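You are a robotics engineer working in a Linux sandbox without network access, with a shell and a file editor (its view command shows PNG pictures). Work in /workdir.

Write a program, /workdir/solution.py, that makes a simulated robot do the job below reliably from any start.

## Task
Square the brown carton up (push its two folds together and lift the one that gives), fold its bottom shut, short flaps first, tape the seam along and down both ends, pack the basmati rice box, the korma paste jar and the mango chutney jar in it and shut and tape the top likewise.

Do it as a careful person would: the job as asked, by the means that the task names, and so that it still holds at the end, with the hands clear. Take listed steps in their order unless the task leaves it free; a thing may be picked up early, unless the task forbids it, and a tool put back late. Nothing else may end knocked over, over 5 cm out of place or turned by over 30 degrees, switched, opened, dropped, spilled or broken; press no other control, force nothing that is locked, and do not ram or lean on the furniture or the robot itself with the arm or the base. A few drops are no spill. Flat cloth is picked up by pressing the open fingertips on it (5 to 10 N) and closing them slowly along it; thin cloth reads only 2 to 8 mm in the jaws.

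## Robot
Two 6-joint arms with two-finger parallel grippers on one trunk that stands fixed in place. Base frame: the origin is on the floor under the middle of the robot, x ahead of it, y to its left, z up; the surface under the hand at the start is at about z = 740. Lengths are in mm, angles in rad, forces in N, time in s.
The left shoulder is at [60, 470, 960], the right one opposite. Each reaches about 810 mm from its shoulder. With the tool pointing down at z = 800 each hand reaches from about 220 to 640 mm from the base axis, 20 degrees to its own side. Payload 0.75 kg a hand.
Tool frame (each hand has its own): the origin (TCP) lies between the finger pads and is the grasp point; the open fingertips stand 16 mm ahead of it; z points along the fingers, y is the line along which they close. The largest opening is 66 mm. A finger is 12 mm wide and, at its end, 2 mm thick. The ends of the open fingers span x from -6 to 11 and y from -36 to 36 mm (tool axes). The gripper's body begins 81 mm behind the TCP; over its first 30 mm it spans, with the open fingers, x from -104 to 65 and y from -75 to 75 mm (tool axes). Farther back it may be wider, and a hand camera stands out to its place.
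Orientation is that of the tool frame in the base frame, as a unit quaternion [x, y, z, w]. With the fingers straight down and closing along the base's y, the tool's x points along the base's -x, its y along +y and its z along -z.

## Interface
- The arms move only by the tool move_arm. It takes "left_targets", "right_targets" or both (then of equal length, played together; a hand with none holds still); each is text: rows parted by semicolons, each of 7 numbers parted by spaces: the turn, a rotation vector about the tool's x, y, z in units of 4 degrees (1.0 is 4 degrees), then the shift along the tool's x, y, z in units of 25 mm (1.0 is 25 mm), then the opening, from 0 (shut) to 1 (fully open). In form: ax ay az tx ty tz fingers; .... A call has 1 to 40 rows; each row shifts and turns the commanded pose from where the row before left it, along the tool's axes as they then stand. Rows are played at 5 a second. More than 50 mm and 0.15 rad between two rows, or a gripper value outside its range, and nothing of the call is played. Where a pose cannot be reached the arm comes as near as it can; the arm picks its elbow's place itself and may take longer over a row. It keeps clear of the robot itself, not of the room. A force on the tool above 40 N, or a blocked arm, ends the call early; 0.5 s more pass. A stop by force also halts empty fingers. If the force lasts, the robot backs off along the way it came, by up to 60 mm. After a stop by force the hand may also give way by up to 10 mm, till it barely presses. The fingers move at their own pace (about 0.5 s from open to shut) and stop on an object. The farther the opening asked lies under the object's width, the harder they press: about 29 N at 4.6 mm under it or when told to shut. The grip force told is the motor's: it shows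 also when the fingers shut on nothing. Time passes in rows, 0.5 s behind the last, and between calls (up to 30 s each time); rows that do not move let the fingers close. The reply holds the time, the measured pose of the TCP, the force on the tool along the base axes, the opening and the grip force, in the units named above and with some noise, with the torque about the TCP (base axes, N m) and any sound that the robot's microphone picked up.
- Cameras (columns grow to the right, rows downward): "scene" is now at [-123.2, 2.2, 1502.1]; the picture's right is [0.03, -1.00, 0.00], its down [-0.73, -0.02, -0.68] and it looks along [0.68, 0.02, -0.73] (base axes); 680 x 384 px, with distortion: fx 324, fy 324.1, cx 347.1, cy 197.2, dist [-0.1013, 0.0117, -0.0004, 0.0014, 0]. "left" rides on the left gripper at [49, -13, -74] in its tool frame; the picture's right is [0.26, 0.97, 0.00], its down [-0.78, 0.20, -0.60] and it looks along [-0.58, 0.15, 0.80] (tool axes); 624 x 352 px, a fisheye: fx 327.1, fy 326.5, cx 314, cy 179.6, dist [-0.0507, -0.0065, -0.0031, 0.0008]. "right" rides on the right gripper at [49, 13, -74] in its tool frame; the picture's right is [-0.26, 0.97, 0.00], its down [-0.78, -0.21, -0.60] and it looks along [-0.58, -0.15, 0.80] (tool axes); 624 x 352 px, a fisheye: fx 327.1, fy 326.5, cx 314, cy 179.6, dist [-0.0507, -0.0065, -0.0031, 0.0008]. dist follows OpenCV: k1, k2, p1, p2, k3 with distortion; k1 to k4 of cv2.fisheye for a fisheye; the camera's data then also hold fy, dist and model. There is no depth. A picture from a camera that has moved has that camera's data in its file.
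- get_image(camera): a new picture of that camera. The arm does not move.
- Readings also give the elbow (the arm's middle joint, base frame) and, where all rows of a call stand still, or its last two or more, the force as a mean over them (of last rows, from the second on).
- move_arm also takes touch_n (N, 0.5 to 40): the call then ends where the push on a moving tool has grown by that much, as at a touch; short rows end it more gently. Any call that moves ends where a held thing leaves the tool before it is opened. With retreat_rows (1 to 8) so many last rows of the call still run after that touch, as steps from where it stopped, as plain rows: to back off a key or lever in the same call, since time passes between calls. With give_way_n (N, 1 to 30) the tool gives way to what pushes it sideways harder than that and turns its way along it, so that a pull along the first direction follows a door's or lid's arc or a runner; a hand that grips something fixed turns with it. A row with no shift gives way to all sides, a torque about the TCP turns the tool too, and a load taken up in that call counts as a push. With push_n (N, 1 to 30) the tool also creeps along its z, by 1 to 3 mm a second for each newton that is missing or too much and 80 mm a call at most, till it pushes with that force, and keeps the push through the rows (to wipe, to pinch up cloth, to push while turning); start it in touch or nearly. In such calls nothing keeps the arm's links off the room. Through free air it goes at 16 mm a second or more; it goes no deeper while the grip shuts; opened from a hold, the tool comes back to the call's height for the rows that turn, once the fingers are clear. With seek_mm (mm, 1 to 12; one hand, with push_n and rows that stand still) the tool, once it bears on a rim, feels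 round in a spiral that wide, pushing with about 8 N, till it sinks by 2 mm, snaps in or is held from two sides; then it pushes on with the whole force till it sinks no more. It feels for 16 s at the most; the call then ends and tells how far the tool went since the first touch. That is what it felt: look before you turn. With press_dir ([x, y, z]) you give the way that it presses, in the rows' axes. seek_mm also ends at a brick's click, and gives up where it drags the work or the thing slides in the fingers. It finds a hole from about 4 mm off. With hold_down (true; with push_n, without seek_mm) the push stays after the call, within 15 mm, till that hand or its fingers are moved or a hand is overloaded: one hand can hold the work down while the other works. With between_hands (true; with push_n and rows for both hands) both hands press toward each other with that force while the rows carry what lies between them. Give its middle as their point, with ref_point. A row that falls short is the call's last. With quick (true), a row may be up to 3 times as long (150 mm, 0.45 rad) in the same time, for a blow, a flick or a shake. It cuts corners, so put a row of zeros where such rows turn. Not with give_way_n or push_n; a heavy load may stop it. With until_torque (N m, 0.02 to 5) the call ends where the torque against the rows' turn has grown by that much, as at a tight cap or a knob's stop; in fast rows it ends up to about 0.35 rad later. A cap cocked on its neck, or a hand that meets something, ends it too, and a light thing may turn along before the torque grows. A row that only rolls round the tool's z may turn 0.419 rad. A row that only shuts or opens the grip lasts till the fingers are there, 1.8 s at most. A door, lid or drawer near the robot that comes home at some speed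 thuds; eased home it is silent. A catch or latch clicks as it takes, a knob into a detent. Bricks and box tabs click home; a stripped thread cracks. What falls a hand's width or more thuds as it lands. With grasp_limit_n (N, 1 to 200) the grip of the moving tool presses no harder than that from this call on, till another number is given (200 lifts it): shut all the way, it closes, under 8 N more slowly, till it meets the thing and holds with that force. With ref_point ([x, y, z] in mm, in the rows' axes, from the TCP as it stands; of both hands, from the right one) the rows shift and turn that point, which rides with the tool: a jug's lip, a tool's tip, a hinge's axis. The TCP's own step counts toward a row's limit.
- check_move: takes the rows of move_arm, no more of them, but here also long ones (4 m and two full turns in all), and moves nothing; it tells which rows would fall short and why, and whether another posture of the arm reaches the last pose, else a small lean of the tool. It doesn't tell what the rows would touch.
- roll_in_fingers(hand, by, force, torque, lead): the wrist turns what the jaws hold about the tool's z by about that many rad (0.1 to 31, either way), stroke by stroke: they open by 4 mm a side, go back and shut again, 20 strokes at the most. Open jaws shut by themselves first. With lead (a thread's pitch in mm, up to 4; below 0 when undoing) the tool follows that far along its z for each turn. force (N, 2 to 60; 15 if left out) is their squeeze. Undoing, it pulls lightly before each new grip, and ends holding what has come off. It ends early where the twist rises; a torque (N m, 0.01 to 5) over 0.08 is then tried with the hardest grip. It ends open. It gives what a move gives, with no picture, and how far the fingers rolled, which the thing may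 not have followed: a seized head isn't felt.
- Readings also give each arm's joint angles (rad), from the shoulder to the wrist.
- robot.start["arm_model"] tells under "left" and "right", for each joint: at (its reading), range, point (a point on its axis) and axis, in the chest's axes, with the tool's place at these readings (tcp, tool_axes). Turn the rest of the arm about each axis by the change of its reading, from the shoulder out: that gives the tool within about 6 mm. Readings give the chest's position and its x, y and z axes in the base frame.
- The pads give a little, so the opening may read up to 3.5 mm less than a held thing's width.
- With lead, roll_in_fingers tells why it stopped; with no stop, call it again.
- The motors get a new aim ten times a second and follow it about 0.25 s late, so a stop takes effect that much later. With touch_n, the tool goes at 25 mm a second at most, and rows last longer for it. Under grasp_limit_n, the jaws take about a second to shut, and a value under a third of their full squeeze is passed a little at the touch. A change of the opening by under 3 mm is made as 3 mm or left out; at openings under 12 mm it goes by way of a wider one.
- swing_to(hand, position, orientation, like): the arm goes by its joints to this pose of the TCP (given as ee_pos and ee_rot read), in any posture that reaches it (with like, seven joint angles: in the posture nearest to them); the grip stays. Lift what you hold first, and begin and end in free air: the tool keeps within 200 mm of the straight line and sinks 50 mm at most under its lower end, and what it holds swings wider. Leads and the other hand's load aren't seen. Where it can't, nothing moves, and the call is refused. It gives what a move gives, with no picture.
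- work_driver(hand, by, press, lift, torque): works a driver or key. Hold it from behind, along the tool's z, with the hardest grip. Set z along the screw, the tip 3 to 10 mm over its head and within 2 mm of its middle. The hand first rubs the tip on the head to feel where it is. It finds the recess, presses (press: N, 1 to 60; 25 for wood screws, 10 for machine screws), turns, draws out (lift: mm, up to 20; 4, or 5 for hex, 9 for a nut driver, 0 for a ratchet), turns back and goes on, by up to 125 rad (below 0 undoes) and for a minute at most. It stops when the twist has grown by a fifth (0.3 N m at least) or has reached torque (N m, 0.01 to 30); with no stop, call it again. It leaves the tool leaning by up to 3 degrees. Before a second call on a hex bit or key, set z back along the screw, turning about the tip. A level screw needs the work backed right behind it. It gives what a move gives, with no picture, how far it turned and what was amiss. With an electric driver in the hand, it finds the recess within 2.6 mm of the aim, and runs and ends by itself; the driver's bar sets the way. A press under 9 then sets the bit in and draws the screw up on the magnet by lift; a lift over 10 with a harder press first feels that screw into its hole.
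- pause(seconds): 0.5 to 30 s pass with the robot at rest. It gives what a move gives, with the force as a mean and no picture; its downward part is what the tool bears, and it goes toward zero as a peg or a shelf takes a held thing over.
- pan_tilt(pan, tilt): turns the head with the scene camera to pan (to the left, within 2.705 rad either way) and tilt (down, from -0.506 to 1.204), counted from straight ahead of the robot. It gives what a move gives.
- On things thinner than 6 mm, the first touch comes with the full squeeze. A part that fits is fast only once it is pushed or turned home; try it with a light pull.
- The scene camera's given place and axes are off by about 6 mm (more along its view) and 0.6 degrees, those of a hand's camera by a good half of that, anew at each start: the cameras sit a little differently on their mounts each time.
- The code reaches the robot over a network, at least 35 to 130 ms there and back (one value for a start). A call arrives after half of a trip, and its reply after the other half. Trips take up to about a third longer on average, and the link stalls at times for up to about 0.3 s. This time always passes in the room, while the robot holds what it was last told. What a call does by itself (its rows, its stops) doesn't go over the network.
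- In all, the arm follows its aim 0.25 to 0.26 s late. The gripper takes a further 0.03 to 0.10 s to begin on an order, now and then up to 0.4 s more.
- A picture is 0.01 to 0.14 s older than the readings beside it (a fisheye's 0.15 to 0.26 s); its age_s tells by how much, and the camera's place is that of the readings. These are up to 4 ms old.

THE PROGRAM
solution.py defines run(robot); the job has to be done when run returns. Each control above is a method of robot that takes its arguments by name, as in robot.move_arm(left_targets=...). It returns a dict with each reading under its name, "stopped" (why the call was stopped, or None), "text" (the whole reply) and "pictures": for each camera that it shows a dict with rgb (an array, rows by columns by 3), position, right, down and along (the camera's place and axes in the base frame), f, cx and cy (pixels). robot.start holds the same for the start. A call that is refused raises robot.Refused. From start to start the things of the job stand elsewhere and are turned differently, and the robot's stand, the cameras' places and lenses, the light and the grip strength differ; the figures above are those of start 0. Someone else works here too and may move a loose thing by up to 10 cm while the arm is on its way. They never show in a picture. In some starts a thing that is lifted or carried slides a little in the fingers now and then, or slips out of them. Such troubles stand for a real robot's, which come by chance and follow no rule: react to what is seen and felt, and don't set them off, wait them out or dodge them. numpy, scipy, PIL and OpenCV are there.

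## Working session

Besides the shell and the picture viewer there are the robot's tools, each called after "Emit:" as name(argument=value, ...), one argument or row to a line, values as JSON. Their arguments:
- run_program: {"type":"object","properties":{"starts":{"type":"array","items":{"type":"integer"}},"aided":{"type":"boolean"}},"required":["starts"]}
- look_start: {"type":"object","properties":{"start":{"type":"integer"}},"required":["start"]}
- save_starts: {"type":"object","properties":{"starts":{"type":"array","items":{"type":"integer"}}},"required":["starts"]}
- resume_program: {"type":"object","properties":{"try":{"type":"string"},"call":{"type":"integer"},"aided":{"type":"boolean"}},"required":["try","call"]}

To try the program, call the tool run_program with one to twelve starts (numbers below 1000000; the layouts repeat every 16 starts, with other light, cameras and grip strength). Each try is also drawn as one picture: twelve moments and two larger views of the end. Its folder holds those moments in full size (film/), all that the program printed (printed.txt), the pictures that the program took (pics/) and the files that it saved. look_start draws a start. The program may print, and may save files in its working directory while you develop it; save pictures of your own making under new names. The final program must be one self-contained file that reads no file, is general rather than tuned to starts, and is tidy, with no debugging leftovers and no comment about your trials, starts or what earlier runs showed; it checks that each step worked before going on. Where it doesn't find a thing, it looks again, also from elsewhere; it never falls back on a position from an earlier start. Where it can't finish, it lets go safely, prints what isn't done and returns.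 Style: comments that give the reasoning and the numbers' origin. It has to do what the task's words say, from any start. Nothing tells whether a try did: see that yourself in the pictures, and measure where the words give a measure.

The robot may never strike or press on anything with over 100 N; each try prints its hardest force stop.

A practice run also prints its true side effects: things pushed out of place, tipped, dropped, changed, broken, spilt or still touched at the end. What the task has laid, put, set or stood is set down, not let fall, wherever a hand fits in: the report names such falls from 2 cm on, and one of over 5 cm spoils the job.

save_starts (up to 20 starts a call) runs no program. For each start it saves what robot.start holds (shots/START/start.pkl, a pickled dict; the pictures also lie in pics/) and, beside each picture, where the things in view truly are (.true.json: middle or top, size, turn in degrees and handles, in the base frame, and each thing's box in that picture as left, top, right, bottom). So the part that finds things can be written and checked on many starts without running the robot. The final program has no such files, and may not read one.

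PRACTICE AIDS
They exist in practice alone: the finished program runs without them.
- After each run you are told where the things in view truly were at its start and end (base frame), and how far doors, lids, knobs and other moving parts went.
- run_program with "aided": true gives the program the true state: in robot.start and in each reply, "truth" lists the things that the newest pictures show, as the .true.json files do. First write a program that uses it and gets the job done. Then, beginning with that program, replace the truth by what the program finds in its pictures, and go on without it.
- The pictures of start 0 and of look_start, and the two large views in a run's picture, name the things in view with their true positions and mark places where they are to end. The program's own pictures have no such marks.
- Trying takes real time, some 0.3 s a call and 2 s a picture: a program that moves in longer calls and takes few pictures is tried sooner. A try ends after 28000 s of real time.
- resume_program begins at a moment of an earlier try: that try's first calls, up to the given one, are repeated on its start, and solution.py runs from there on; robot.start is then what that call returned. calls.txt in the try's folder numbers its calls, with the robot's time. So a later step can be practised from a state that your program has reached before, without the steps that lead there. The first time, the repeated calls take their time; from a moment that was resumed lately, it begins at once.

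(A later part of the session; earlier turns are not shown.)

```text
truly, at the start (base frame, mm): brown carton middle [362.0, -162.0, 742.0], turned -69.0 degrees; basmati rice box middle [507.0, 96.0, 773.0], turned 36.0 degrees; brown carton inside top [320.0, -178.0, 818.0], turned -69.0 degrees; korma paste jar middle [386.0, 29.0, 773.0], turned -58.0 degrees; mango chutney jar middle [531.0, 242.0, 773.0], turned -148.0 degrees; lid middle [386.0, 29.0, 802.0], turned -58.0 degrees; lid middle [531.0, 242.0, 802.0], turned -148.0 degrees; gold star middle [445.0, 295.0, 777.0], turned -90.0 degrees; brown carton left bottom flap middle [270.0, -159.0, 748.0], turned to 0.0 degrees (shut 90.0, open 0.0); brown carton left wall middle [349.0, -129.0, 748.0], turned to 2.0 degrees (shut 90.0, open 0.0); brown carton front bottom flap middle [279.0, -194.0, 742.0], turned to 0.0 degrees (shut 90.0, open 0.0); wooden bead middle [380.0, 356.0, 752.0], turned 90.0 degrees; brown carton left top flap middle [429.0, -99.0, 748.0], turned to 0.0 degrees (shut 90.0, open 0.0); red candle middle [532.0, 323.0, 773.0], turned 90.0 degrees; wooden bead middle [442.0, 387.0, 752.0], turned 90.0 degrees; brown carton front top flap middle [445.0, -130.0, 742.0], turned to 0.0 degrees (shut 90.0, open 0.0)
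truly, at the end (base frame, mm): brown carton middle [285.0, -146.0, 866.0], turned -28.0 degrees; basmati rice box middle [322.0, 252.0, 773.0], turned -40.0 degrees; brown carton inside top [322.0, -78.0, 911.0], turned -28.0 degrees; korma paste jar middle [405.0, 296.0, 767.0], turned 25.0 degrees; mango chutney jar middle [532.0, 255.0, 773.0], turned -157.0 degrees; brown carton back bottom flap middle [346.0, -48.0, 917.0], turned to 90.3 degrees (shut 90.0, open 0.0); brown carton right bottom flap middle [390.0, -114.0, 913.0], turned to 90.0 degrees (shut 90.0, open 0.0); brown carton front bottom flap middle [303.0, -112.0, 918.0], turned to 88.4 degrees (shut 90.0, open 0.0); brown carton left bottom flap middle [259.0, -46.0, 913.0], turned to 90.4 degrees (shut 90.0, open 0.0); brown carton back wall middle [364.0, -14.0, 866.0], turned to 92.6 degrees (shut 90.0, open 0.0); brown carton right wall middle [423.0, -133.0, 866.0], turned to 87.4 degrees (shut 90.0, open 0.0); brown carton left wall middle [226.0, -27.0, 866.0], turned to 87.4 degrees (shut 90.0, open 0.0); brown carton back top flap middle [366.0, -11.0, 778.0], turned to -4.9 degrees (shut 90.0, open 0.0); brown carton right top flap middle [424.0, -134.0, 781.0], turned to -1.3 degrees (shut 90.0, open 0.0); brown carton left top flap middle [226.0, -26.0, 781.0], turned to -0.3 degrees (shut 90.0, open 0.0); wooden bead middle [380.0, 480.0, 752.0], turned 90.0 degrees
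truly, parts that move: brown carton left bottom flap turns from 90 (shut) to 0 (open) degrees: 0 at the start, -1.1 to 149.6 on the way, 90.4 at the end; brown carton left wall turns from 90 (shut) to 0 (open) degrees: 2 at the start, 2 to 135 on the way, 87.4 at the end; brown carton front bottom flap turns from 90 (shut) to 0 (open) degrees: 0 at the start, -26.5 to 90.5 on the way, 88.4 at the end; brown carton left top flap turns from 90 (shut) to 0 (open) degrees: 0 at the start, -0.3 to 0 on the way, -0.3 at the end; brown carton front top flap turns from 90 (shut) to 0 (open) degrees: 0 at the start, -2.9 to 16.5 on the way, 6.7 at the end; brown carton back bottom flap turns from 90 (shut) to 0 (open) degrees: 0 at the start, -17.9 to 90.5 on the way, 90.3 at the end; brown carton back wall turns from 90 (shut) to 0 (open) degrees: 178 at the start, 45 to 178 on the way, 92.6 at the end; brown carton back top flap turns from 90 (shut) to 0 (open) degrees: 0 at the start, -14.8 to 7.1 on the way, -4.9 at the end

start 44: the program ran to its end; ended at 163 s after 141 calls; force stops 0; side effects: none; picture: runs/127_start44/film.png
truly, at the start (base frame, mm): brown carton middle [445.0, -205.0, 742.0], turned -90.0 degrees; basmati rice box middle [308.0, 101.0, 773.0], turned 82.0 degrees; brown carton inside top [400.0, -205.0, 818.0], turned -90.0 degrees; korma paste jar middle [505.0, 160.0, 773.0], turned 33.0 degrees; mango chutney jar middle [455.0, 0.0, 773.0], turned -84.0 degrees; brown carton left bottom flap middle [360.0, -170.0, 748.0], turned to 0.0 degrees (shut 90.0, open 0.0); brown carton front bottom flap middle [356.0, -205.0, 742.0], turned to 0.0 degrees (shut 90.0, open 0.0); brown carton left wall middle [445.0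, -170.0, 748.0], turned to 2.0 degrees (shut 90.0, open 0.0); brown carton back bottom flap middle [356.0, -355.0, 751.0], turned to 0.0 degrees (shut 90.0, open 0.0); lid middle [455.0, 0.0, 802.0], turned -84.0 degrees; brown carton back wall middle [445.0, -355.0, 751.0], turned to 178.0 degrees (shut 90.0, open 0.0); brown carton left top flap middle [530.0, -170.0, 748.0], turned to 0.0 degrees (shut 90.0, open 0.0); brown carton front top flap middle [534.0, -205.0, 742.0], turned to 0.0 degrees (shut 90.0, open 0.0); lid middle [505.0, 160.0, 802.0], turned 33.0 degrees; brown carton back top flap middle [534.0, -355.0, 751.0], turned to 0.0 degrees (shut 90.0, open 0.0); gold star middle [445.0, 245.0, 777.0], turned -90.0 degrees
truly, at the end (base frame, mm): brown carton middle [445.0, -205.0, 742.0], turned -90.0 degrees; basmati rice box middle [300.0, 249.0, 773.0], turned 88.0 degrees; brown carton inside top [400.0, -205.0, 818.0], turned -90.0 degrees; korma paste jar middle [505.0, 160.0, 773.0], turned 33.0 degrees; mango chutney jar middle [296.0, 401.0, 773.0], turned -121.0 degrees; lid middle [505.0, 160.0, 802.0], turned 33.0 degrees; brown carton back bottom flap middle [356.0, -355.0, 751.0], turned to 0.0 degrees (shut 90.0, open 0.0); gold star middle [445.0, 245.0, 777.0], turned -90.0 degrees; brown carton back wall middle [445.0, -355.0, 751.0], turned to 178.0 degrees (shut 90.0, open 0.0); red tape gun middle [454.0, -621.0, 769.0], turned 10.0 degrees; brown carton left bottom flap middle [360.0, -170.0, 748.0], turned to 0.0 degrees (shut 90.0, open 0.0); wooden bead middle [380.0, 306.0, 752.0], turned 90.0 degrees; brown carton left wall middle [445.0, -170.0, 748.0], turned to 2.0 degrees (shut 90.0, open 0.0); red candle middle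 [532.0, 273.0, 773.0], turned 90.0 degrees; brown carton back top flap middle [534.0, -355.0, 751.0], turned to 0.0 degrees (shut 90.0, open 0.0); brown carton front bottom flap middle [356.0, -205.0, 742.0], turned to 0.0 degrees (shut 90.0, open 0.0)
truly, parts that move: brown carton left bottom flap turns from 90 (shut) to 0 (open) degrees: 0 at the start, 0 to 0 on the way, 0 at the end; brown carton front bottom flap turns from 90 (shut) to 0 (open) degrees: 0 at the start, 0 to 0 on the way, 0 at the end; brown carton left wall turns from 90 (shut) to 0 (open) degrees: 2 at the start, 2 to 2 on the way, 2 at the end; brown carton back bottom flap turns from 90 (shut) to 0 (open) degrees: 0 at the start, 0 to 0 on the way, 0 at the end; brown carton back wall turns from 90 (shut) to 0 (open) degrees: 178 at the start, 178 to 178 on the way, 178 at the end; brown carton left top flap turns from 90 (shut) to 0 (open) degrees: 0 at the start, 0 to 0 on the way, 0 at the end; brown carton front top flap turns from 90 (shut) to 0 (open) degrees: 0 at the start, 0 to 0 on the way, 0 at the end; brown carton back top flap turns from 90 (shut) to 0 (open) degrees: 0 at the start, 0 to 0 on the way, 0 at the end

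start 45: the program ran to its end; ended at 94 s after 74 calls; force stops 0; side effects: none; picture: runs/127_start45/film.png
truly, at the start (base frame, mm): brown carton middle [445.0, -55.0, 742.0], turned -90.0 degrees; basmati rice box middle [524.0, 259.0, 773.0], turned -13.0 degrees; brown carton inside top [400.0, -55.0, 818.0], turned -90.0 degrees; korma paste jar middle [334.0, 209.0, 773.0], turned 10.0 degrees; mango chutney jar middle [411.0, 149.0, 773.0], turned 102.0 degrees; brown carton left bottom flap middle [360.0, -20.0, 748.0], turned to 0.0 degrees (shut 90.0, open 0.0); brown carton front bottom flap middle [356.0, -55.0, 742.0], turned to 0.0 degrees (shut 90.0, open 0.0); brown carton left wall middle [445.0, -20.0, 748.0], turned to 2.0 degrees (shut 90.0, open 0.0); brown carton back bottom flap middle [356.0, -205.0, 751.0], turned to 0.0 degrees (shut 90.0, open 0.0); lid middle [334.0, 209.0, 802.0], turned 10.0 degrees; brown carton back wall middle [445.0, -205.0, 751.0], turned to 178.0 degrees (shut 90.0, open 0.0); lid middle [411.0, 149.0, 802.0], turned 102.0 degrees; brown carton left top flap middle [530.0, -20.0, 748.0], turned to 0.0 degrees (shut 90.0, open 0.0); brown carton front top flap middle [534.0, -55.0, 742.0], turned to 0.0 degrees (shut 90.0, open 0.0); brown carton back top flap middle [534.0, -205.0, 751.0], turned to 0.0 degrees (shut 90.0, open 0.0); gold star middle [445.0, 395.0, 777.0], turned -90.0 degrees
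truly, at the end (base frame, mm): brown carton middle [445.0, -55.0, 742.0], turned -90.0 degrees; basmati rice box middle [524.0, 259.0, 773.0], turned -13.0 degrees; brown carton inside top [400.0, -55.0, 818.0], turned -90.0 degrees; korma paste jar middle [334.0, 209.0, 773.0], turned 10.0 degrees; mango chutney jar middle [411.0, 149.0, 773.0], turned 102.0 degrees; lid middle [411.0, 149.0, 802.0], turned 102.0 degrees; lid middle [334.0, 209.0, 802.0], turned 10.0 degrees; brown carton left bottom flap middle [360.0, -20.0, 748.0], turned to 0.0 degrees (shut 90.0, open 0.0); brown carton left wall middle [445.0, -20.0, 748.0], turned to 2.0 degrees (shut 90.0, open 0.0); brown carton front bottom flap middle [356.0, -55.0, 742.0], turned to 0.0 degrees (shut 90.0, open 0.0); brown carton left top flap middle [530.0, -20.0, 748.0], turned to 0.0 degrees (shut 90.0, open 0.0); gold star middle [445.0, 395.0, 777.0], turned -90.0 degrees; brown carton front top flap middle [534.0, -55.0, 742.0], turned to 0.0 degrees (shut 90.0, open 0.0); red candle middle [532.0, 423.0, 773.0], turned 90.0 degrees; wooden bead middle [380.0, 456.0, 752.0], turned 90.0 degrees; white candle middle [577.0, 423.0, 773.0], turned 90.0 degrees
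truly, parts that move: brown carton left bottom flap turns from 90 (shut) to 0 (open) degrees: 0 at the start, 0 to 0 on the way, 0 at the end; brown carton front bottom flap turns from 90 (shut) to 0 (open) degrees: 0 at the start, 0 to 0 on the way, 0 at the end; brown carton left wall turns from 90 (shut) to 0 (open) degrees: 2 at the start, 2 to 2 on the way, 2 at the end; brown carton back bottom flap turns from 90 (shut) to 0 (open) degrees: 0 at the start, 0 to 0 on the way, 0 at the end; brown carton back wall turns from 90 (shut) to 0 (open) degrees: 178 at the start, 178 to 178 on the way, 178 at the end; brown carton left top flap turns from 90 (shut) to 0 (open) degrees: 0 at the start, 0 to 0 on the way, 0 at the end; brown carton front top flap turns from 90 (shut) to 0 (open) degrees: 0 at the start, 0 to 0 on the way, 0 at the end; brown carton back top flap turns from 90 (shut) to 0 (open) degrees: 0 at the start, 0 to 0 on the way, 0 at the end

start 46: the program ran to its end; ended at 1214 s after 572 calls; force stops 3, the hardest at 40 N; side effects: kit carton back top is still touched; kit carton front top is still touched; picture: runs/127_start46/film.png
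truly, at the start (base frame, mm): brown carton middle [445.0, -105.0, 742.0], turned -90.0 degrees; basmati rice box middle [484.0, 146.0, 773.0], turned 132.0 degrees; brown carton inside top [400.0, -105.0, 818.0], turned -90.0 degrees; korma paste jar middle [313.0, 103.0, 773.0], turned 172.0 degrees; mango chutney jar middle [619.0, 138.0, 773.0], turned -79.0 degrees; lid middle [313.0, 103.0, 802.0], turned 172.0 degrees; gold star middle [445.0, 345.0, 777.0], turned -90.0 degrees; brown carton left bottom flap middle [360.0, -70.0, 748.0], turned to 0.0 degrees (shut 90.0, open 0.0); brown carton front bottom flap middle [356.0, -105.0, 742.0], turned to 0.0 degrees (shut 90.0, open 0.0); brown carton left wall middle [445.0, -70.0, 748.0], turned to 2.0 degrees (shut 90.0, open 0.0); brown carton back bottom flap middle [356.0, -255.0, 751.0], turned to 0.0 degrees (shut 90.0, open 0.0); lid middle [619.0, 138.0, 802.0], turned -79.0 degrees; wooden bead middle [380.0, 406.0, 752.0], turned 90.0 degrees; red candle middle [532.0, 373.0, 773.0], turned 90.0 degrees; brown carton back wall middle [445.0, -255.0, 751.0], turned to 178.0 degrees (shut 90.0, open 0.0); brown carton left top flap middle [530.0, -70.0, 748.0], turned to 0.0 degrees (shut 90.0, open 0.0)
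truly, at the end (base frame, mm): brown carton middle [376.0, 53.0, 792.0], turned -17.0 degrees; basmati rice box middle [281.0, 11.0, 780.0], turned 79.0 degrees; brown carton inside top [354.0, -21.0, 748.0], turned -17.0 degrees; mango chutney jar middle [351.0, 25.0, 778.0], turned 23.0 degrees; brown carton front top flap middle [366.0, 19.0, 858.0], turned to 67.4 degrees (shut 90.0, open 0.0); brown carton back top flap middle [348.0, -59.0, 843.0], turned to 90.3 degrees (shut 90.0, open 0.0); brown carton right top flap middle [427.0, -45.0, 839.0], turned to 90.0 degrees (shut 90.0, open 0.0); lid middle [354.0, 25.0, 808.0], turned 23.0 degrees; brown carton left top flap middle [287.0, 2.0, 839.0], turned to 90.0 degrees (shut 90.0, open 0.0); brown carton back wall middle [337.0, -96.0, 792.0], turned to 92.6 degrees (shut 90.0, open 0.0); brown carton back bottom flap middle [348.0, -59.0, 742.0], turned to 90.0 degrees (shut 90.0, open 0.0); brown carton left wall middle [250.0, 11.0, 792.0], turned to 87.4 degrees (shut 90.0, open 0.0); brown carton right bottom flap middle [427.0, -45.0, 745.0], turned to 89.7 degrees (shut 90.0, open 0.0); brown carton front bottom flap middle [365.0, 16.0, 742.0], turned to 90.0 degrees (shut 90.0, open 0.0); brown carton left bottom flap middle [287.0, 2.0, 745.0], turned to 89.7 degrees (shut 90.0, open 0.0); gold star middle [445.0, 345.0, 777.0], turned -90.0 degrees
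truly, parts that move: brown carton left bottom flap turns from 90 (shut) to 0 (open) degrees: 0 at the start, -1.3 to 151 on the way, 89.7 at the end; brown carton front bottom flap turns from 90 (shut) to 0 (open) degrees: 0 at the start, -2.1 to 90.5 on the way, 90 at the end; brown carton left wall turns from 90 (shut) to 0 (open) degrees: 2 at the start, 2 to 135 on the way, 87.4 at the end; brown carton back bottom flap turns from 90 (shut) to 0 (open) degrees: 0 at the start, -3.4 to 90.5 on the way, 90 at the end; brown carton back wall turns from 90 (shut) to 0 (open) degrees: 178 at the start, 45 to 178 on the way, 92.6 at the end; brown carton left top flap turns from 90 (shut) to 0 (open) degrees: 0 at the start, -70.1 to 113.2 on the way, 90 at the end; brown carton back top flap turns from 90 (shut) to 0 (open) degrees: 0 at the start, -82.4 to 90.4 on the way, 90.3 at the end; brown carton front top flap turns from 90 (shut) to 0 (open) degrees: 0 at the start, -75 to 67.5 on the way, 67.4 at the end

start 47: the program ran to its end; ended at 939 s after 439 calls; force stops 1, the hardest at 40 N; side effects: kit carton front bottom is still touched; kit gun is still touched; picture: runs/127_start47/film.png
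truly, at the start (base frame, mm): basmati rice box middle [556.0, 176.0, 773.0], turned -138.0 degrees; brown carton inside top [392.0, -146.0, 818.0], turned -89.0 degrees; korma paste jar middle [387.0, 24.0, 773.0], turned 79.0 degrees; mango chutney jar middle [299.0, 35.0, 773.0], turned 11.0 degrees; brown carton back wall middle [439.0, -295.0, 751.0], turned to 178.0 degrees (shut 90.0, open 0.0); brown carton back bottom flap middle [350.0, -296.0, 751.0], turned to 0.0 degrees (shut 90.0, open 0.0); brown carton back top flap middle [528.0, -294.0, 751.0], turned to 0.0 degrees (shut 90.0, open 0.0); lid middle [299.0, 35.0, 802.0], turned 11.0 degrees; brown carton front bottom flap middle [348.0, -146.0, 742.0], turned to 0.0 degrees (shut 90.0, open 0.0); brown carton left wall middle [436.0, -110.0, 748.0], turned to 2.0 degrees (shut 90.0, open 0.0); brown carton left bottom flap middle [352.0, -111.0, 748.0], turned to 0.0 degrees (shut 90.0, open 0.0); brown carton front top flap middle [526.0, -144.0, 742.0], turned to 0.0 degrees (shut 90.0, open 0.0); lid middle [387.0, 24.0, 802.0], turned 79.0 degrees; brown carton left top flap middle [521.0, -109.0, 748.0], turned to 0.0 degrees (shut 90.0, open 0.0); carton leaflet middle [696.0, -217.0, 873.0], turned -86.0 degrees; gold star middle [445.0, 245.0, 777.0], turned -90.0 degrees
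truly, at the end (base frame, mm): brown carton middle [290.0, -104.0, 868.0], turned -32.0 degrees; basmati rice box middle [519.0, 177.0, 773.0], turned 176.0 degrees; brown carton inside top [330.0, -39.0, 913.0], turned -32.0 degrees; korma paste jar middle [309.0, 298.0, 773.0], turned 93.0 degrees; mango chutney jar middle [303.0, 204.0, 773.0], turned 22.0 degrees; brown carton left bottom flap middle [269.0, -1.0, 913.0], turned to 90.0 degrees (shut 90.0, open 0.0); brown carton left wall middle [238.0, 20.0, 866.0], turned to 88.4 degrees (shut 90.0, open 0.0); red tape gun middle [566.0, -188.0, 941.0], turned 140.0 degrees; brown carton front bottom flap middle [309.0, -71.0, 918.0], turned to 90.3 degrees (shut 90.0, open 0.0); brown carton back bottom flap middle [354.0, -8.0, 919.0], turned to 90.3 degrees (shut 90.0, open 0.0); brown carton left top flap middle [239.0, 20.0, 781.0], turned to -1.1 degrees (shut 90.0, open 0.0); brown carton back wall middle [375.0, 24.0, 869.0], turned to 91.6 degrees (shut 90.0, open 0.0); brown carton right bottom flap middle [394.0, -79.0, 915.0], turned to 91.9 degrees (shut 90.0, open 0.0); brown carton front top flap middle [292.0, -104.0, 779.0], turned to 0.5 degrees (shut 90.0, open 0.0); carton leaflet middle [697.0, -217.0, 873.0], turned -86.0 degrees; brown carton right wall middle [427.0, -100.0, 870.0], turned to 88.4 degrees (shut 90.0, open 0.0)
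truly, parts that move: brown carton back wall turns from 90 (shut) to 0 (open) degrees: 178 at the start, 45 to 178 on the way, 91.6 at the end; brown carton back bottom flap turns from 90 (shut) to 0 (open) degrees: 0 at the start, -2.6 to 90.6 on the way, 90.3 at the end; brown carton back top flap turns from 90 (shut) to 0 (open) degrees: 0 at the start, -1.7 to 7.4 on the way, 2.7 at the end; brown carton front bottom flap turns from 90 (shut) to 0 (open) degrees: 0 at the start, -1.6 to 90.5 on the way, 90.3 at the end; brown carton left wall turns from 90 (shut) to 0 (open) degrees: 2 at the start, 2 to 135 on the way, 88.4 at the end; brown carton left bottom flap turns from 90 (shut) to 0 (open) degrees: 0 at the start, -4 to 145.7 on the way, 90 at the end; brown carton front top flap turns from 90 (shut) to 0 (open) degrees: 0 at the start, -2.5 to 11 on the way, 0.5 at the end; brown carton left top flap turns from 90 (shut) to 0 (open) degrees: 0 at the start, -1.5 to 0 on the way, -1.1 at the end

start 50: the program ran to its end; ended at 1588 s after 762 calls; force stops 1, the hardest at 40 N; side effects: none; picture: runs/127_start50/film.png
truly, at the start (base frame, mm): brown carton middle [401.0, -248.0, 742.0], turned -102.0 degrees; basmati rice box middle [400.0, 42.0, 773.0], turned 103.0 degrees; brown carton inside top [357.0, -239.0, 818.0], turned -102.0 degrees; korma paste jar middle [312.0, 194.0, 773.0], turned 125.0 degrees; mango chutney jar middle [545.0, 93.0, 773.0], turned -130.0 degrees; lid middle [312.0, 194.0, 802.0], turned 125.0 degrees; brown carton left bottom flap middle [325.0, -196.0, 748.0], turned to 0.0 degrees (shut 90.0, open 0.0); brown carton left wall middle [408.0, -214.0, 748.0], turned to 2.0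 degrees (shut 90.0, open 0.0); brown carton front bottom flap middle [314.0, -229.0, 742.0], turned to 0.0 degrees (shut 90.0, open 0.0); brown carton left top flap middle [491.0, -232.0, 748.0], turned to 0.0 degrees (shut 90.0, open 0.0); brown carton front top flap middle [487.0, -267.0, 742.0], turned to 0.0 degrees (shut 90.0, open 0.0); brown carton back bottom flap middle [282.0, -376.0, 751.0], turned to 0.0 degrees (shut 90.0, open 0.0); brown carton back wall middle [369.0, -395.0, 751.0], turned to 178.0 degrees (shut 90.0, open 0.0); lid middle [545.0, 93.0, 802.0], turned -130.0 degrees; gold star middle [395.0, 245.0, 777.0], turned -90.0 degrees; carton leaflet middle [660.0, -252.0, 873.0], turned -96.0 degrees
truly, at the end (base frame, mm): brown carton middle [388.0, 21.0, 792.0], turned -33.0 degrees; wooden bead middle [330.0, 430.0, 752.0], turned 90.0 degrees; wooden bead middle [330.0, 368.0, 752.0], turned 90.0 degrees; wooden bead middle [392.0, 399.0, 752.0], turned 90.0 degrees; red candle middle [482.0, 408.0, 773.0], turned 90.0 degrees; wooden bead middle [392.0, 337.0, 752.0], turned 90.0 degrees; wooden bead middle [330.0, 306.0, 752.0], turned 90.0 degrees; red tree stand middle [435.0, 610.0, 855.0], turned -90.0 degrees; white candle middle [482.0, 363.0, 773.0], turned 90.0 degrees; red tape gun middle [456.0, -609.0, 769.0], turned 10.0 degrees; red candle middle [527.0, 408.0, 773.0], turned 90.0 degrees; white candle middle [482.0, 318.0, 773.0], turned 90.0 degrees; gold star middle [395.0, 245.0, 777.0], turned -90.0 degrees; red candle middle [527.0, 363.0, 773.0], turned 90.0 degrees; red candle middle [482.0, 273.0, 773.0], turned 90.0 degrees; candle holder middle [505.0, 340.0, 748.0], turned -90.0 degrees
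truly, parts that move: brown carton left bottom flap turns from 90 (shut) to 0 (open) degrees: 0 at the start, -0.1 to 150.9 on the way, 89.7 at the end; brown carton left wall turns from 90 (shut) to 0 (open) degrees: 2 at the start, 2 to 135 on the way, 89.8 at the end; brown carton front bottom flap turns from 90 (shut) to 0 (open) degrees: 0 at the start, -1.4 to 90.4 on the way, 90 at the end; brown carton left top flap turns from 90 (shut) to 0 (open) degrees: 0 at the start, -69.9 to 114.5 on the way, 89.9 at the end; brown carton front top flap turns from 90 (shut) to 0 (open) degrees: 0 at the start, -77.4 to 90.3 on the way, 90.1 at the end; brown carton back bottom flap turns from 90 (shut) to 0 (open) degrees: 0 at the start, -3.2 to 90.3 on the way, 90 at the end; brown carton back wall turns from 90 (shut) to 0 (open) degrees: 178 at the start, 45 to 178 on the way, 90.2 at the end; brown carton back top flap turns from 90 (shut) to 0 (open) degrees: 0 at the start, -80.8 to 90.3 on the way, 90.2 at the end

start 53: the program ran to its end; ended at 554 s after 270 calls; force stops 1, the hardest at 43 N; side effects: kit carton front bottom is still touched; picture: runs/127_start53/film.png
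truly, at the start (base frame, mm): basmati rice box middle [664.0, 201.0, 773.0], turned -175.0 degrees; brown carton inside top [435.0, -70.0, 818.0], turned -108.0 degrees; korma paste jar middle [382.0, 108.0, 773.0], turned -79.0 degrees; mango chutney jar middle [548.0, 132.0, 773.0], turned 138.0 degrees; lid middle [382.0, 108.0, 802.0], turned -79.0 degrees; brown carton front bottom flap middle [393.0, -57.0, 742.0], turned to 0.0 degrees (shut 90.0, open 0.0); brown carton left bottom flap middle [407.0, -24.0, 748.0], turned to 0.0 degrees (shut 90.0, open 0.0); brown carton back bottom flap middle [347.0, -200.0, 751.0], turned to 0.0 degrees (shut 90.0, open 0.0); brown carton left wall middle [488.0, -50.0, 748.0], turned to 2.0 degrees (shut 90.0, open 0.0); brown carton back wall middle [432.0, -226.0, 751.0], turned to 178.0 degrees (shut 90.0, open 0.0); lid middle [548.0, 132.0, 802.0], turned 138.0 degrees; brown carton left top flap middle [569.0, -76.0, 748.0], turned to 0.0 degrees (shut 90.0, open 0.0); brown carton front top flap middle [562.0, -110.0, 742.0], turned to 0.0 degrees (shut 90.0, open 0.0); brown carton back top flap middle [517.0, -253.0, 751.0], turned to 0.0 degrees (shut 90.0, open 0.0); gold star middle [495.0, 345.0, 777.0], turned -90.0 degrees; wooden bead middle [430.0, 406.0, 752.0], turned 90.0 degrees
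truly, at the end (base frame, mm): brown carton middle [398.0, 38.0, 866.0], turned 9.0 degrees; basmati rice box middle [335.0, 315.0, 773.0], turned 90.0 degrees; mango chutney jar middle [390.0, 225.0, 773.0], turned 138.0 degrees; brown carton left wall middle [295.0, 97.0, 866.0], turned to 74.9 degrees (shut 90.0, open 0.0); brown carton front bottom flap middle [403.0, 3.0, 901.0], turned to -113.0 degrees (shut 90.0, open 0.0); brown carton left bottom flap middle [315.0, 94.0, 945.0], turned to 32.8 degrees (shut 90.0, open 0.0); brown carton left top flap middle [294.0, 98.0, 781.0], turned to -1.0 degrees (shut 90.0, open 0.0); brown carton right wall middle [516.0, 131.0, 866.0], turned to 74.9 degrees (shut 90.0, open 0.0); brown carton right bottom flap middle [503.0, 132.0, 949.0], turned to 20.3 degrees (shut 90.0, open 0.0); brown carton front top flap middle [399.0, 31.0, 777.0], turned to -10.5 degrees (shut 90.0, open 0.0); brown carton right top flap middle [516.0, 132.0, 781.0], turned to -0.1 degrees (shut 90.0, open 0.0); brown carton back wall middle [413.0, 190.0, 866.0], turned to 105.1 degrees (shut 90.0, open 0.0); brown carton back bottom flap middle [412.0, 192.0, 955.0], turned to -3.1 degrees (shut 90.0, open 0.0); brown carton back top flap middle [413.0, 190.0, 778.0], turned to 1.5 degrees (shut 90.0, open 0.0); lid middle [390.0, 225.0, 802.0], turned 138.0 degrees; carton leaflet middle [757.0, -140.0, 873.0], turned -90.0 degrees
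truly, parts that move: brown carton front bottom flap turns from 90 (shut) to 0 (open) degrees: 0 at the start, -113 to 1.1 on the way, -113 at the end; brown carton left bottom flap turns from 90 (shut) to 0 (open) degrees: 0 at the start, -1.1 to 67.5 on the way, 32.8 at the end; brown carton back bottom flap turns from 90 (shut) to 0 (open) degrees: 0 at the start, -8.2 to 3 on the way, -3.1 at the end; brown carton left wall turns from 90 (shut) to 0 (open) degrees: 2 at the start, 2 to 135 on the way, 74.9 at the end; brown carton back wall turns from 90 (shut) to 0 (open) degrees: 178 at the start, 45 to 178 on the way, 105.1 at the end; brown carton left top flap turns from 90 (shut) to 0 (open) degrees: 0 at the start, -3.1 to 0.1 on the way, -1 at the end; brown carton front top flap turns from 90 (shut) to 0 (open) degrees: 0 at the start, -14.1 to 15.4 on the way, -10.5 at the end; brown carton back top flap turns from 90 (shut) to 0 (open) degrees: 0 at the start, -6.6 to 1.5 on the way, 1.5 at the end

start 54: the program ran to its end; ended at 428 s after 203 calls; force stops 2, the hardest at 40 N; side effects: none; picture: runs/127_start54/film.png
truly, at the start (base frame, mm): basmati rice box middle [490.0, -28.0, 773.0], turned -100.0 degrees; brown carton inside top [400.0, -205.0, 818.0], turned -90.0 degrees; korma paste jar middle [604.0, 99.0, 773.0], turned 142.0 degrees; mango chutney jar middle [493.0, 167.0, 773.0], turned 62.0 degrees; brown carton left bottom flap middle [360.0, -170.0, 748.0], turned to 0.0 degrees (shut 90.0, open 0.0); brown carton front bottom flap middle [356.0, -205.0, 742.0], turned to 0.0 degrees (shut 90.0, open 0.0); red tree stand middle [485.0, 610.0, 855.0], turned -90.0 degrees; brown carton left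 wall middle [445.0, -170.0, 748.0], turned to 2.0 degrees (shut 90.0, open 0.0); brown carton back bottom flap middle [356.0, -355.0, 751.0], turned to 0.0 degrees (shut 90.0, open 0.0); brown carton left top flap middle [530.0, -170.0, 748.0], turned to 0.0 degrees (shut 90.0, open 0.0); brown carton back wall middle [445.0, -355.0, 751.0], turned to 178.0 degrees (shut 90.0, open 0.0); brown carton front top flap middle [534.0, -205.0, 742.0], turned to 0.0 degrees (shut 90.0, open 0.0); wooden bead middle [380.0, 430.0, 752.0], turned 90.0 degrees; brown carton back top flap middle [534.0, -355.0, 751.0], turned to 0.0 degrees (shut 90.0, open 0.0); wooden bead middle [442.0, 399.0, 752.0], turned 90.0 degrees; red candle middle [532.0, 408.0, 773.0], turned 90.0 degrees
truly, at the end (base frame, mm): brown carton middle [458.0, 2.0, 866.0], turned 20.0 degrees; basmati rice box middle [276.0, 333.0, 773.0], turned 96.0 degrees; brown carton inside top [431.0, 74.0, 911.0], turned 20.0 degrees; korma paste jar middle [329.0, 226.0, 773.0], turned -165.0 degrees; mango chutney jar middle [488.0, 206.0, 773.0], turned 73.0 degrees; wooden bead middle [380.0, 430.0, 752.0], turned 90.0 degrees; wooden bead middle [380.0, 368.0, 752.0], turned 90.0 degrees; wooden bead middle [442.0, 399.0, 752.0], turned 90.0 degrees; lid middle [329.0, 226.0, 802.0], turned -165.0 degrees; brown carton back bottom flap middle [407.0, 148.0, 955.0], turned to -1.4 degrees (shut 90.0, open 0.0); wooden bead middle [380.0, 306.0, 752.0], turned 90.0 degrees; wooden bead middle [442.0, 337.0, 752.0], turned 90.0 degrees; red tape gun middle [454.0, -621.0, 769.0], turned 10.0 degrees; red candle middle [532.0, 408.0, 773.0], turned 90.0 degrees; red tree stand middle [485.0, 610.0, 855.0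], turned -90.0 degrees; white candle middle [532.0, 363.0, 773.0], turned 90.0 degrees
truly, parts that move: brown carton left bottom flap turns from 90 (shut) to 0 (open) degrees: 0 at the start, -1.4 to 73.8 on the way, 36.4 at the end; brown carton front bottom flap turns from 90 (shut) to 0 (open) degrees: 0 at the start, -8 to 0.1 on the way, -2.7 at the end; brown carton left wall turns from 90 (shut) to 0 (open) degrees: 2 at the start, 2 to 135 on the way, 89 at the end; brown carton back bottom flap turns from 90 (shut) to 0 (open) degrees: 0 at the start, -7.5 to 2.8 on the way, -1.4 at the end; brown carton left top flap turns from 90 (shut) to 0 (open) degrees: 0 at the start, -0.7 to 1.3 on the way, 1.3 at the end; brown carton back wall turns from 90 (shut) to 0 (open) degrees: 178 at the start, 45 to 178 on the way, 91 at the end; brown carton front top flap turns from 90 (shut) to 0 (open) degrees: 0 at the start, -1.2 to 9 on the way, -0.6 at the end; brown carton back top flap turns from 90 (shut) to 0 (open) degrees: 0 at the start, -3.9 to 4.1 on the way, 1.9 at the end

start 55: the program ran to its end; ended at 754 s after 367 calls; force stops 3, the hardest at 47 N; side effects: kit rice is still touched; kit carton left top is still touched; picture: runs/127_start55/film.png
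truly, at the start (base frame, mm): brown carton middle [395.0, -205.0, 742.0], turned -90.0 degrees; basmati rice box middle [560.0, 41.0, 773.0], turned 42.0 degrees; brown carton inside top [350.0, -205.0, 818.0], turned -90.0 degrees; korma paste jar middle [353.0, 42.0, 773.0], turned 1.0 degrees; mango chutney jar middle [447.0, 156.0, 773.0], turned -149.0 degrees; lid middle [353.0, 42.0, 802.0], turned 1.0 degrees; lid middle [447.0, 156.0, 802.0], turned -149.0 degrees; gold star middle [395.0, 245.0, 777.0], turned -90.0 degrees; brown carton left bottom flap middle [310.0, -170.0, 748.0], turned to 0.0 degrees (shut 90.0, open 0.0); brown carton left wall middle [395.0, -170.0, 748.0], turned to 2.0 degrees (shut 90.0, open 0.0); brown carton front bottom flap middle [306.0, -205.0, 742.0], turned to 0.0 degrees (shut 90.0, open 0.0); brown carton back bottom flap middle [306.0, -355.0, 751.0], turned to 0.0 degrees (shut 90.0, open 0.0); brown carton back wall middle [395.0, -355.0, 751.0], turned to 178.0 degrees (shut 90.0, open 0.0); brown carton left top flap middle [480.0, -170.0, 748.0], turned to 0.0 degrees (shut 90.0, open 0.0); brown carton front top flap middle [484.0, -205.0, 742.0], turned to 0.0 degrees (shut 90.0, open 0.0); red candle middle [482.0, 273.0, 773.0], turned 90.0 degrees
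truly, at the end (base frame, mm): brown carton middle [298.0, 12.0, 815.0], turned 35.0 degrees; basmati rice box middle [282.0, -102.0, 823.0], turned -54.0 degrees; brown carton inside top [349.0, -45.0, 769.0], turned 35.0 degrees; korma paste jar middle [504.0, 165.0, 773.0], turned 21.0 degrees; mango chutney jar middle [272.0, 184.0, 773.0], turned -153.0 degrees; brown carton left wall middle [255.0, -112.0, 791.0], turned to 87.4 degrees (shut 90.0, open 0.0); brown carton left top flap middle [244.0, -122.0, 875.0], turned to 2.9 degrees (shut 90.0, open 0.0); brown carton back top flap middle [373.0, -113.0, 899.0], turned to 14.6 degrees (shut 90.0, open 0.0); brown carton back wall middle [392.0, -110.0, 813.0], turned to 92.6 degrees (shut 90.0, open 0.0); brown carton front top flap middle [284.0, 1.0, 902.0], turned to -0.8 degrees (shut 90.0, open 0.0); brown carton back bottom flap middle [378.0, -72.0, 764.0], turned to 90.3 degrees (shut 90.0, open 0.0); brown carton right bottom flap middle [412.0, -2.0, 783.0], turned to 90.0 degrees (shut 90.0, open 0.0); brown carton right wall middle [435.0, 14.0, 836.0], turned to 87.4 degrees (shut 90.0, open 0.0); brown carton right top flap middle [422.0, 3.0, 920.0], turned to -1.3 degrees (shut 90.0, open 0.0); lid middle [272.0, 184.0, 802.0], turned -153.0 degrees; red tape gun middle [403.0, -618.0, 769.0], turned 10.0 degrees
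truly, parts that move: brown carton left bottom flap turns from 90 (shut) to 0 (open) degrees: 0 at the start, -0.5 to 150.4 on the way, 90 at the end; brown carton left wall turns from 90 (shut) to 0 (open) degrees: 2 at the start, 2 to 135 on the way, 87.4 at the end; brown carton front bottom flap turns from 90 (shut) to 0 (open) degrees: 0 at the start, -1.3 to 90.4 on the way, 89.8 at the end; brown carton back bottom flap turns from 90 (shut) to 0 (open) degrees: 0 at the start, -2.9 to 90.4 on the way, 90.3 at the end; brown carton back wall turns from 90 (shut) to 0 (open) degrees: 178 at the start, 45 to 178 on the way, 92.6 at the end; brown carton left top flap turns from 90 (shut) to 0 (open) degrees: 0 at the start, -0.9 to 2.9 on the way, 2.9 at the end; brown carton front top flap turns from 90 (shut) to 0 (open) degrees: 0 at the start, -23.4 to 26 on the way, -0.8 at the end; brown carton back top flap turns from 90 (shut) to 0 (open) degrees: 0 at the start, -2.4 to 15.4 on the way, 14.6 at the end
```

```bash
cd /workdir && cat st && ./st 127 | cut -c1-700
```

```text
#!/bin/bash
# st [run] : steps and failures of each start
n=${1:-$(ls /workdir/runs | sort | tail -1 | cut -c1-3)}
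for d in $(ls -d /workdir/runs/${n}_* | sort -V); do echo "## $(basename $d) $(grep '^== ' $d/log.txt | awk '{printf "%s ", substr($2,1,1)~/[0-9]/ ? $2 ":" $3 : $2}' | sed 's/fold_//g; s/_bottom/_b/g; s/make_room/room/g')"; grep "thud\|^!!\|LOW$2" $d/log.txt | cut -c1-${W:-190}; done
## 127_start40 1:room 2:room 3:room 4:fetch 5:fetch 6:fetch 7:room 8:fetch 9:open_up 10:stand_up 11:short_b 12:long_b 13:tape 14:tidy_gun 15:note_tape 16:tip_over 17:set_upright 18:splay 19:pack 20:pack 21:pack 22:top 23:tape 24:tidy_gun 25:tape 26:tidy_gun 27:note_tape done 
!! [462] the roller sinks between the flaps :: tape_along_top:1727 < tape:1776
## 127_start41 1:room 2:room 3:fetch 4:room 5:fetch 6:fetch 7:open_up 8:stand_up 9:short_b 10:long_b 11:tape 12:tidy_gun 13:note_tape 14:tip_over 15:set_upright 16:splay 17:pack 18:pack 19:pack 20:pack 21:top 22:top 23:tape 24:tidy_gun 25:tape 26:tidy_gun 27:tape 28:tidy_gun 29:tape 30:tidy_gun 31:tape 32:tidy_gun 33:tape 34:tidy_gun 35:tape 36:tidy_gun 37:tape 
!! [323] stopped in row 6 (left hand): the held thing left the tool; the commanded pose is now the measured one :: play:275 < glide:289 < put:1194 < pack:1273
!! [403] stopped in row 30 (right hand): the force on the tool passed its limit at 40 N (the readings are from after the stop); the commanded pose is now the measured one :: play:275 < glide
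!! [941] stopped in row 7 (left hand): the force on the tool passed its limit at 40 N (the readings are from after the stop); the commanded pose is now the measured one :: play:275 < glide:2
!! END [966] GiveUp('too many tries at tape') :: count:1124 < count:2012
## 127_start42 1:room 2:fetch 3:open_up 4:stand_up 5:short_b 6:long_b 7:tape 8:tidy_gun 9:tape 10:tidy_gun 11:tape 12:tidy_gun 13:tape 14:tidy_gun 15:note_tape 16:tip_over 17:set_upright 18:splay 19:splay 20:pack 
!! [159] the roller sinks between the flaps :: tape_along_top:1727 < tape:1776
!! [211] the tape does not stick to the right end :: tape_up_right_end:1712 < tape:1775
!! [264] the tape does not stick to the right end :: tape_up_right_end:1712 < tape:1775
!! [390] the carton has been moved :: confirm:1065 < take_by_the_ends:1815 < slide_home:1832 < splay:1557
!! [400] the carton has been moved :: confirm:1065 < take_by_the_ends:1815 < slide_home:1832 < splay:1557
!! END [419] GiveUp('patience') :: count:2011
## 127_start43 1:room 2:room 3:fetch 4:fetch 5:open_up 6:stand_up 7:short_b 8:long_b 9:tape 10:tidy_gun 11:tidy_gun 12:tidy_gun 13:tidy_gun 14:tidy_gun 
!! [219] the right arm cannot follow its way to [  65.   97. 1186.] :: play:257 < glide:289 < tape_down_left_end:1744 < tape:1785
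    >>[226] heard: snap, thud
      tape gun score 0.14 LOW
      tape gun score 0.10 LOW
      tape gun score 0.08 LOW
      tape gun score 0.08 LOW
      tape gun score 0.06 LOW
!! [237] the tape gun is nowhere to be seen :: gun:962 < tidy_gun:1637
      tape gun score 0.14 LOW
      tape gun score 0.09 LOW
      tape gun score 0.08 LOW
      tape gun score 0.08 LOW
      tape gun score 0.06 LOW
!! [252] the tape gun is nowhere to be seen :: gun:962 < tidy_gun:1637
      tape gun score 0.14 LOW
      tape gun score 0.08 LOW
      tape gun score 0.08 LOW
      tape gun score 0.08 LOW
      tape gun score 0.09 LOW
!! [267] the tape gun is nowhere to be seen :: gun:962 < tidy_gun:1637
      tape gun score 0.14 LOW
      tape gun score 0.08 LOW
      tape gun score 0.08 LOW
      tape gun score 0.08 LOW
      tape gun score 0.05 LOW
!! [282] the tape gun is nowhere to be seen :: gun:962 < tidy_gun:1637
      tape gun score 0.14 LOW
      tape gun score 0.08 LOW
      tape gun score 0.08 LOW
      tape gun score 0.08 LOW
      tape gun score 0.08 LOW
!! END [297] GiveUp('patience') :: count:2011
## 127_start44 1:room 2:room 3:room 
!! [45] stopped in row 7 (left hand): the held thing left the tool; the commanded pose is now the measured one :: play:275 < glide:289 < put:1194 < make_room:1258
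      mango jar score 0.40 LOW
      mango jar score 0.47 LOW
      mango jar score 0.40 LOW
      mango jar score 0.19 LOW
      mango jar score 0.48 LOW
!! [80] the mango jar is nowhere to be seen :: goods:949 < next_step:1080
      mango jar score 0.39 LOW
      mango jar score 0.38 LOW
      mango jar score 0.39 LOW
      mango jar score 0.18 LOW
      mango jar score 0.47 LOW
!! [95] the mango jar is nowhere to be seen :: goods:949 < next_step:1080
      mango jar score 0.39 LOW
      mango jar score 0.37 LOW
      mango jar score 0.41 LOW
      mango jar score 0.20 LOW
      mango jar score 0.47 LOW
!! [110] the mango jar is nowhere to be seen :: goods:949 < next_step:1080
      mango jar score 0.39 LOW
      mango jar score 0.37 LOW
      mango jar score 0.39 LOW
      mango jar score 0.19 LOW
      mango jar score 0.48 LOW
!! [125] the mango jar is nowhere to be seen :: goods:949 < next_step:1080
      mango jar score 0.40 LOW
      mango jar score 0.38 LOW
      mango jar score 0.37 LOW
      mango jar score 0.19 LOW
      mango jar score 0.46 LOW
!! END [140] GiveUp('patience') :: count:2011
## 127_start45 1:room 2:room 3:room 4:room 5:room 6:room 
!! [18] the mango jar is not under the hand :: good_under_hand:955 < pick:1171 < make_room:1246
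!! [29] the mango jar is not under the hand :: good_under_hand:955 < pick:1171 < make_room:1246
!! [40] the mango jar is not under the hand :: good_under_hand:955 < pick:1171 < make_room:1246
!! [51] the mango jar is not under the hand :: good_under_hand:955 < pick:1171 < make_room:1246
!! [62] the mango jar is not under the hand :: good_under_hand:955 < pick:1171 < make_room:1246
!! END [73] GiveUp('patience') :: count:2011
## 127_start46 1:room 2:room 3:room 4:fetch 5:open_up 6:stand_up 7:short_b 8:long_b 9:tape 10:tidy_gun 11:tape 12:tidy_gun 13:tape 14:tidy_gun 15:tape 16:tidy_gun 17:note_tape 18:tip_over 19:set_upright 20:splay 21:pack 22:pack 23:pack 24:top 25:top 26:top 
!! [214] the roller sinks between the flaps :: tape_along_top:1727 < tape:1776
!! [263] the roller sinks between the flaps :: tape_along_top:1727 < tape:1776
!! [312] the roller sinks between the flaps :: tape_along_top:1727 < tape:1776
!! [530] stopped in row 28 (right hand): the force on the tool passed its limit at 40 N (the readings are from after the stop); the commanded pose is now the measured one :: play:275 < glide
!! [548] stopped in row 29 (right hand): the force on the tool passed its limit at 40 N (the readings are from after the stop); the commanded pose is now the measured one :: play:275 < glide
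!! END [571] GiveUp('patience') :: count:2011
## 127_start47 1:room 2:room 3:room 4:fetch 5:open_up 6:stand_up 7:short_b 8:long_b 9:short_b 10:long_b 11:tape 12:tidy_gun 13:tape 14:tidy_gun 15:tape 16:tidy_gun 17:tape 18:tidy_gun 19:tape 
!! [157] stopped in row 12 (right hand): the force on the tool passed its limit at 40 N (the readings are from after the stop); the commanded pose is now the measured one :: play:275 < glide
!! [228] the tape does not stick to the right end :: tape_up_right_end:1712 < tape:1775
!! [279] the roller sinks between the flaps :: tape_along_top:1727 < tape:1776
!! [331] the tape does not stick to the right end :: tape_up_right_end:1712 < tape:1775
!! [385] the tape does not stick to the right end :: tape_up_right_end:1712 < tape:1775
!! END [438] GiveUp('patience') :: count:2011
## 127_start50 1:room 2:room 3:room 4:fetch 5:fetch 6:fetch 7:room 8:fetch 9:open_up 10:stand_up 11:short_b 12:long_b 13:long_b 14:tape 15:tidy_gun 16:note_tape 17:tip_over 18:set_upright 19:splay 20:pack 21:pack 22:pack 23:top 24:top 25:top 26:tape 27:tidy_gun 28:tape 29:tidy_gun 30:tape 31:tidy_gun 32:tape 33:tidy_gun 34:note_tape done 
!! [23] stopped in row 6 (left hand): the held thing left the tool; the commanded pose is now the measured one :: play:275 < glide:289 < put:1194 < make_room:1258
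!! [444] the carton has been moved :: confirm:1065 < fold_top:1583
!! [467] stopped in row 29 (left hand): the force on the tool passed its limit at 40 N (the readings are from after the stop); the commanded pose is now the measured one :: play:275 < glide:
!! [669] the tape does not stick to the right end :: tape_up_right_end:1712 < tape:1775
## 127_start53 1:room 2:room 3:room 4:fetch 5:fetch 6:fetch 7:open_up 8:stand_up 9:stand_up 10:stand_up 11:stand_up 12:stand_up 13:short_b 14:short_b 
!! [155] the bottom flap is not in the jaws :: stand_up:1423
!! [169] the bottom flap is not in the jaws :: stand_up:1423
!! [183] the bottom flap is not in the jaws :: stand_up:1423
    >>[204] heard: thud
!! [204] stopped in row 2 (right hand): the held thing left the tool; the commanded pose is now the measured one :: play:275 < glide:289 < shift:292 < set_down:346 < stand_up:1427
!! [248] stopped in row 7 (right hand): the force on the tool passed its limit at 43 N (the readings are from after the stop); the commanded pose is now the measured one :: play:275 < glide:
!! END [269] GiveUp('patience') :: count:2011
## 127_start54 1:room 2:room 3:fetch 4:open_up 5:stand_up 6:short_b 7:short_b 8:short_b 9:short_b 10:short_b 11:short_b 
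!! [132] stopped in row 10 (right hand): the force on the tool passed its limit at 40 N (the readings are from after the stop); the commanded pose is now the measured one :: play:275 < glide
      carton score 206.92 LOW
      carton score 144.31 LOW
      carton score 193.94 LOW
!! [161] the carton has been moved :: confirm:1065 < take_by_the_ends:1815 < slide_home:1832 < fold_short_bottom:1499
!! [182] the carton has been moved :: confirm:1065 < take_by_the_ends:1815 < slide_home:1832 < fold_short_bottom:1499
!! [190] stopped in row 11 (right hand): the force on the tool passed its limit at 40 N (the readings are from after the stop); the commanded pose is now the measured one :: play:275 < glide
!! [196] the right hand cannot reach [567. 120. 908.] :: within_reach:190 < fingers_at:204 < <lambda>:1808 < both:1007 < poses:1808 < take_by_the_ends:1812 < slide_home:1832 < fold_short_bot
!! END [202] GiveUp('patience') :: count:2011
## 127_start55 1:room 2:room 3:room 4:fetch 5:open_up 6:stand_up 7:short_b 8:long_b 9:tape 10:tidy_gun 11:note_tape 12:tip_over 13:set_upright 14:splay 15:splay 16:pack 17:pack 18:pack 19:pack 
!! [269] the carton has been moved :: confirm:1065 < take_by_the_ends:1815 < slide_home:1832 < splay:1557
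!! [279] the carton has been moved :: confirm:1065 < take_by_the_ends:1815 < slide_home:1832 < splay:1557
!! [289] the rice box is not under the hand :: good_under_hand:955 < pick:1171 < pack:1268
!! [308] stopped in row 6 (left hand): the force on the tool passed its limit at 47 N (the readings are from after the stop); the commanded pose is now the measured one :: play:275 < glide:2
!! [337] stopped in row 6 (left hand): the force on the tool passed its limit at 40 N (the readings are from after the stop); the commanded pose is now the measured one :: play:275 < glide:2
!! END [366] GiveUp('patience') :: count:2011
```

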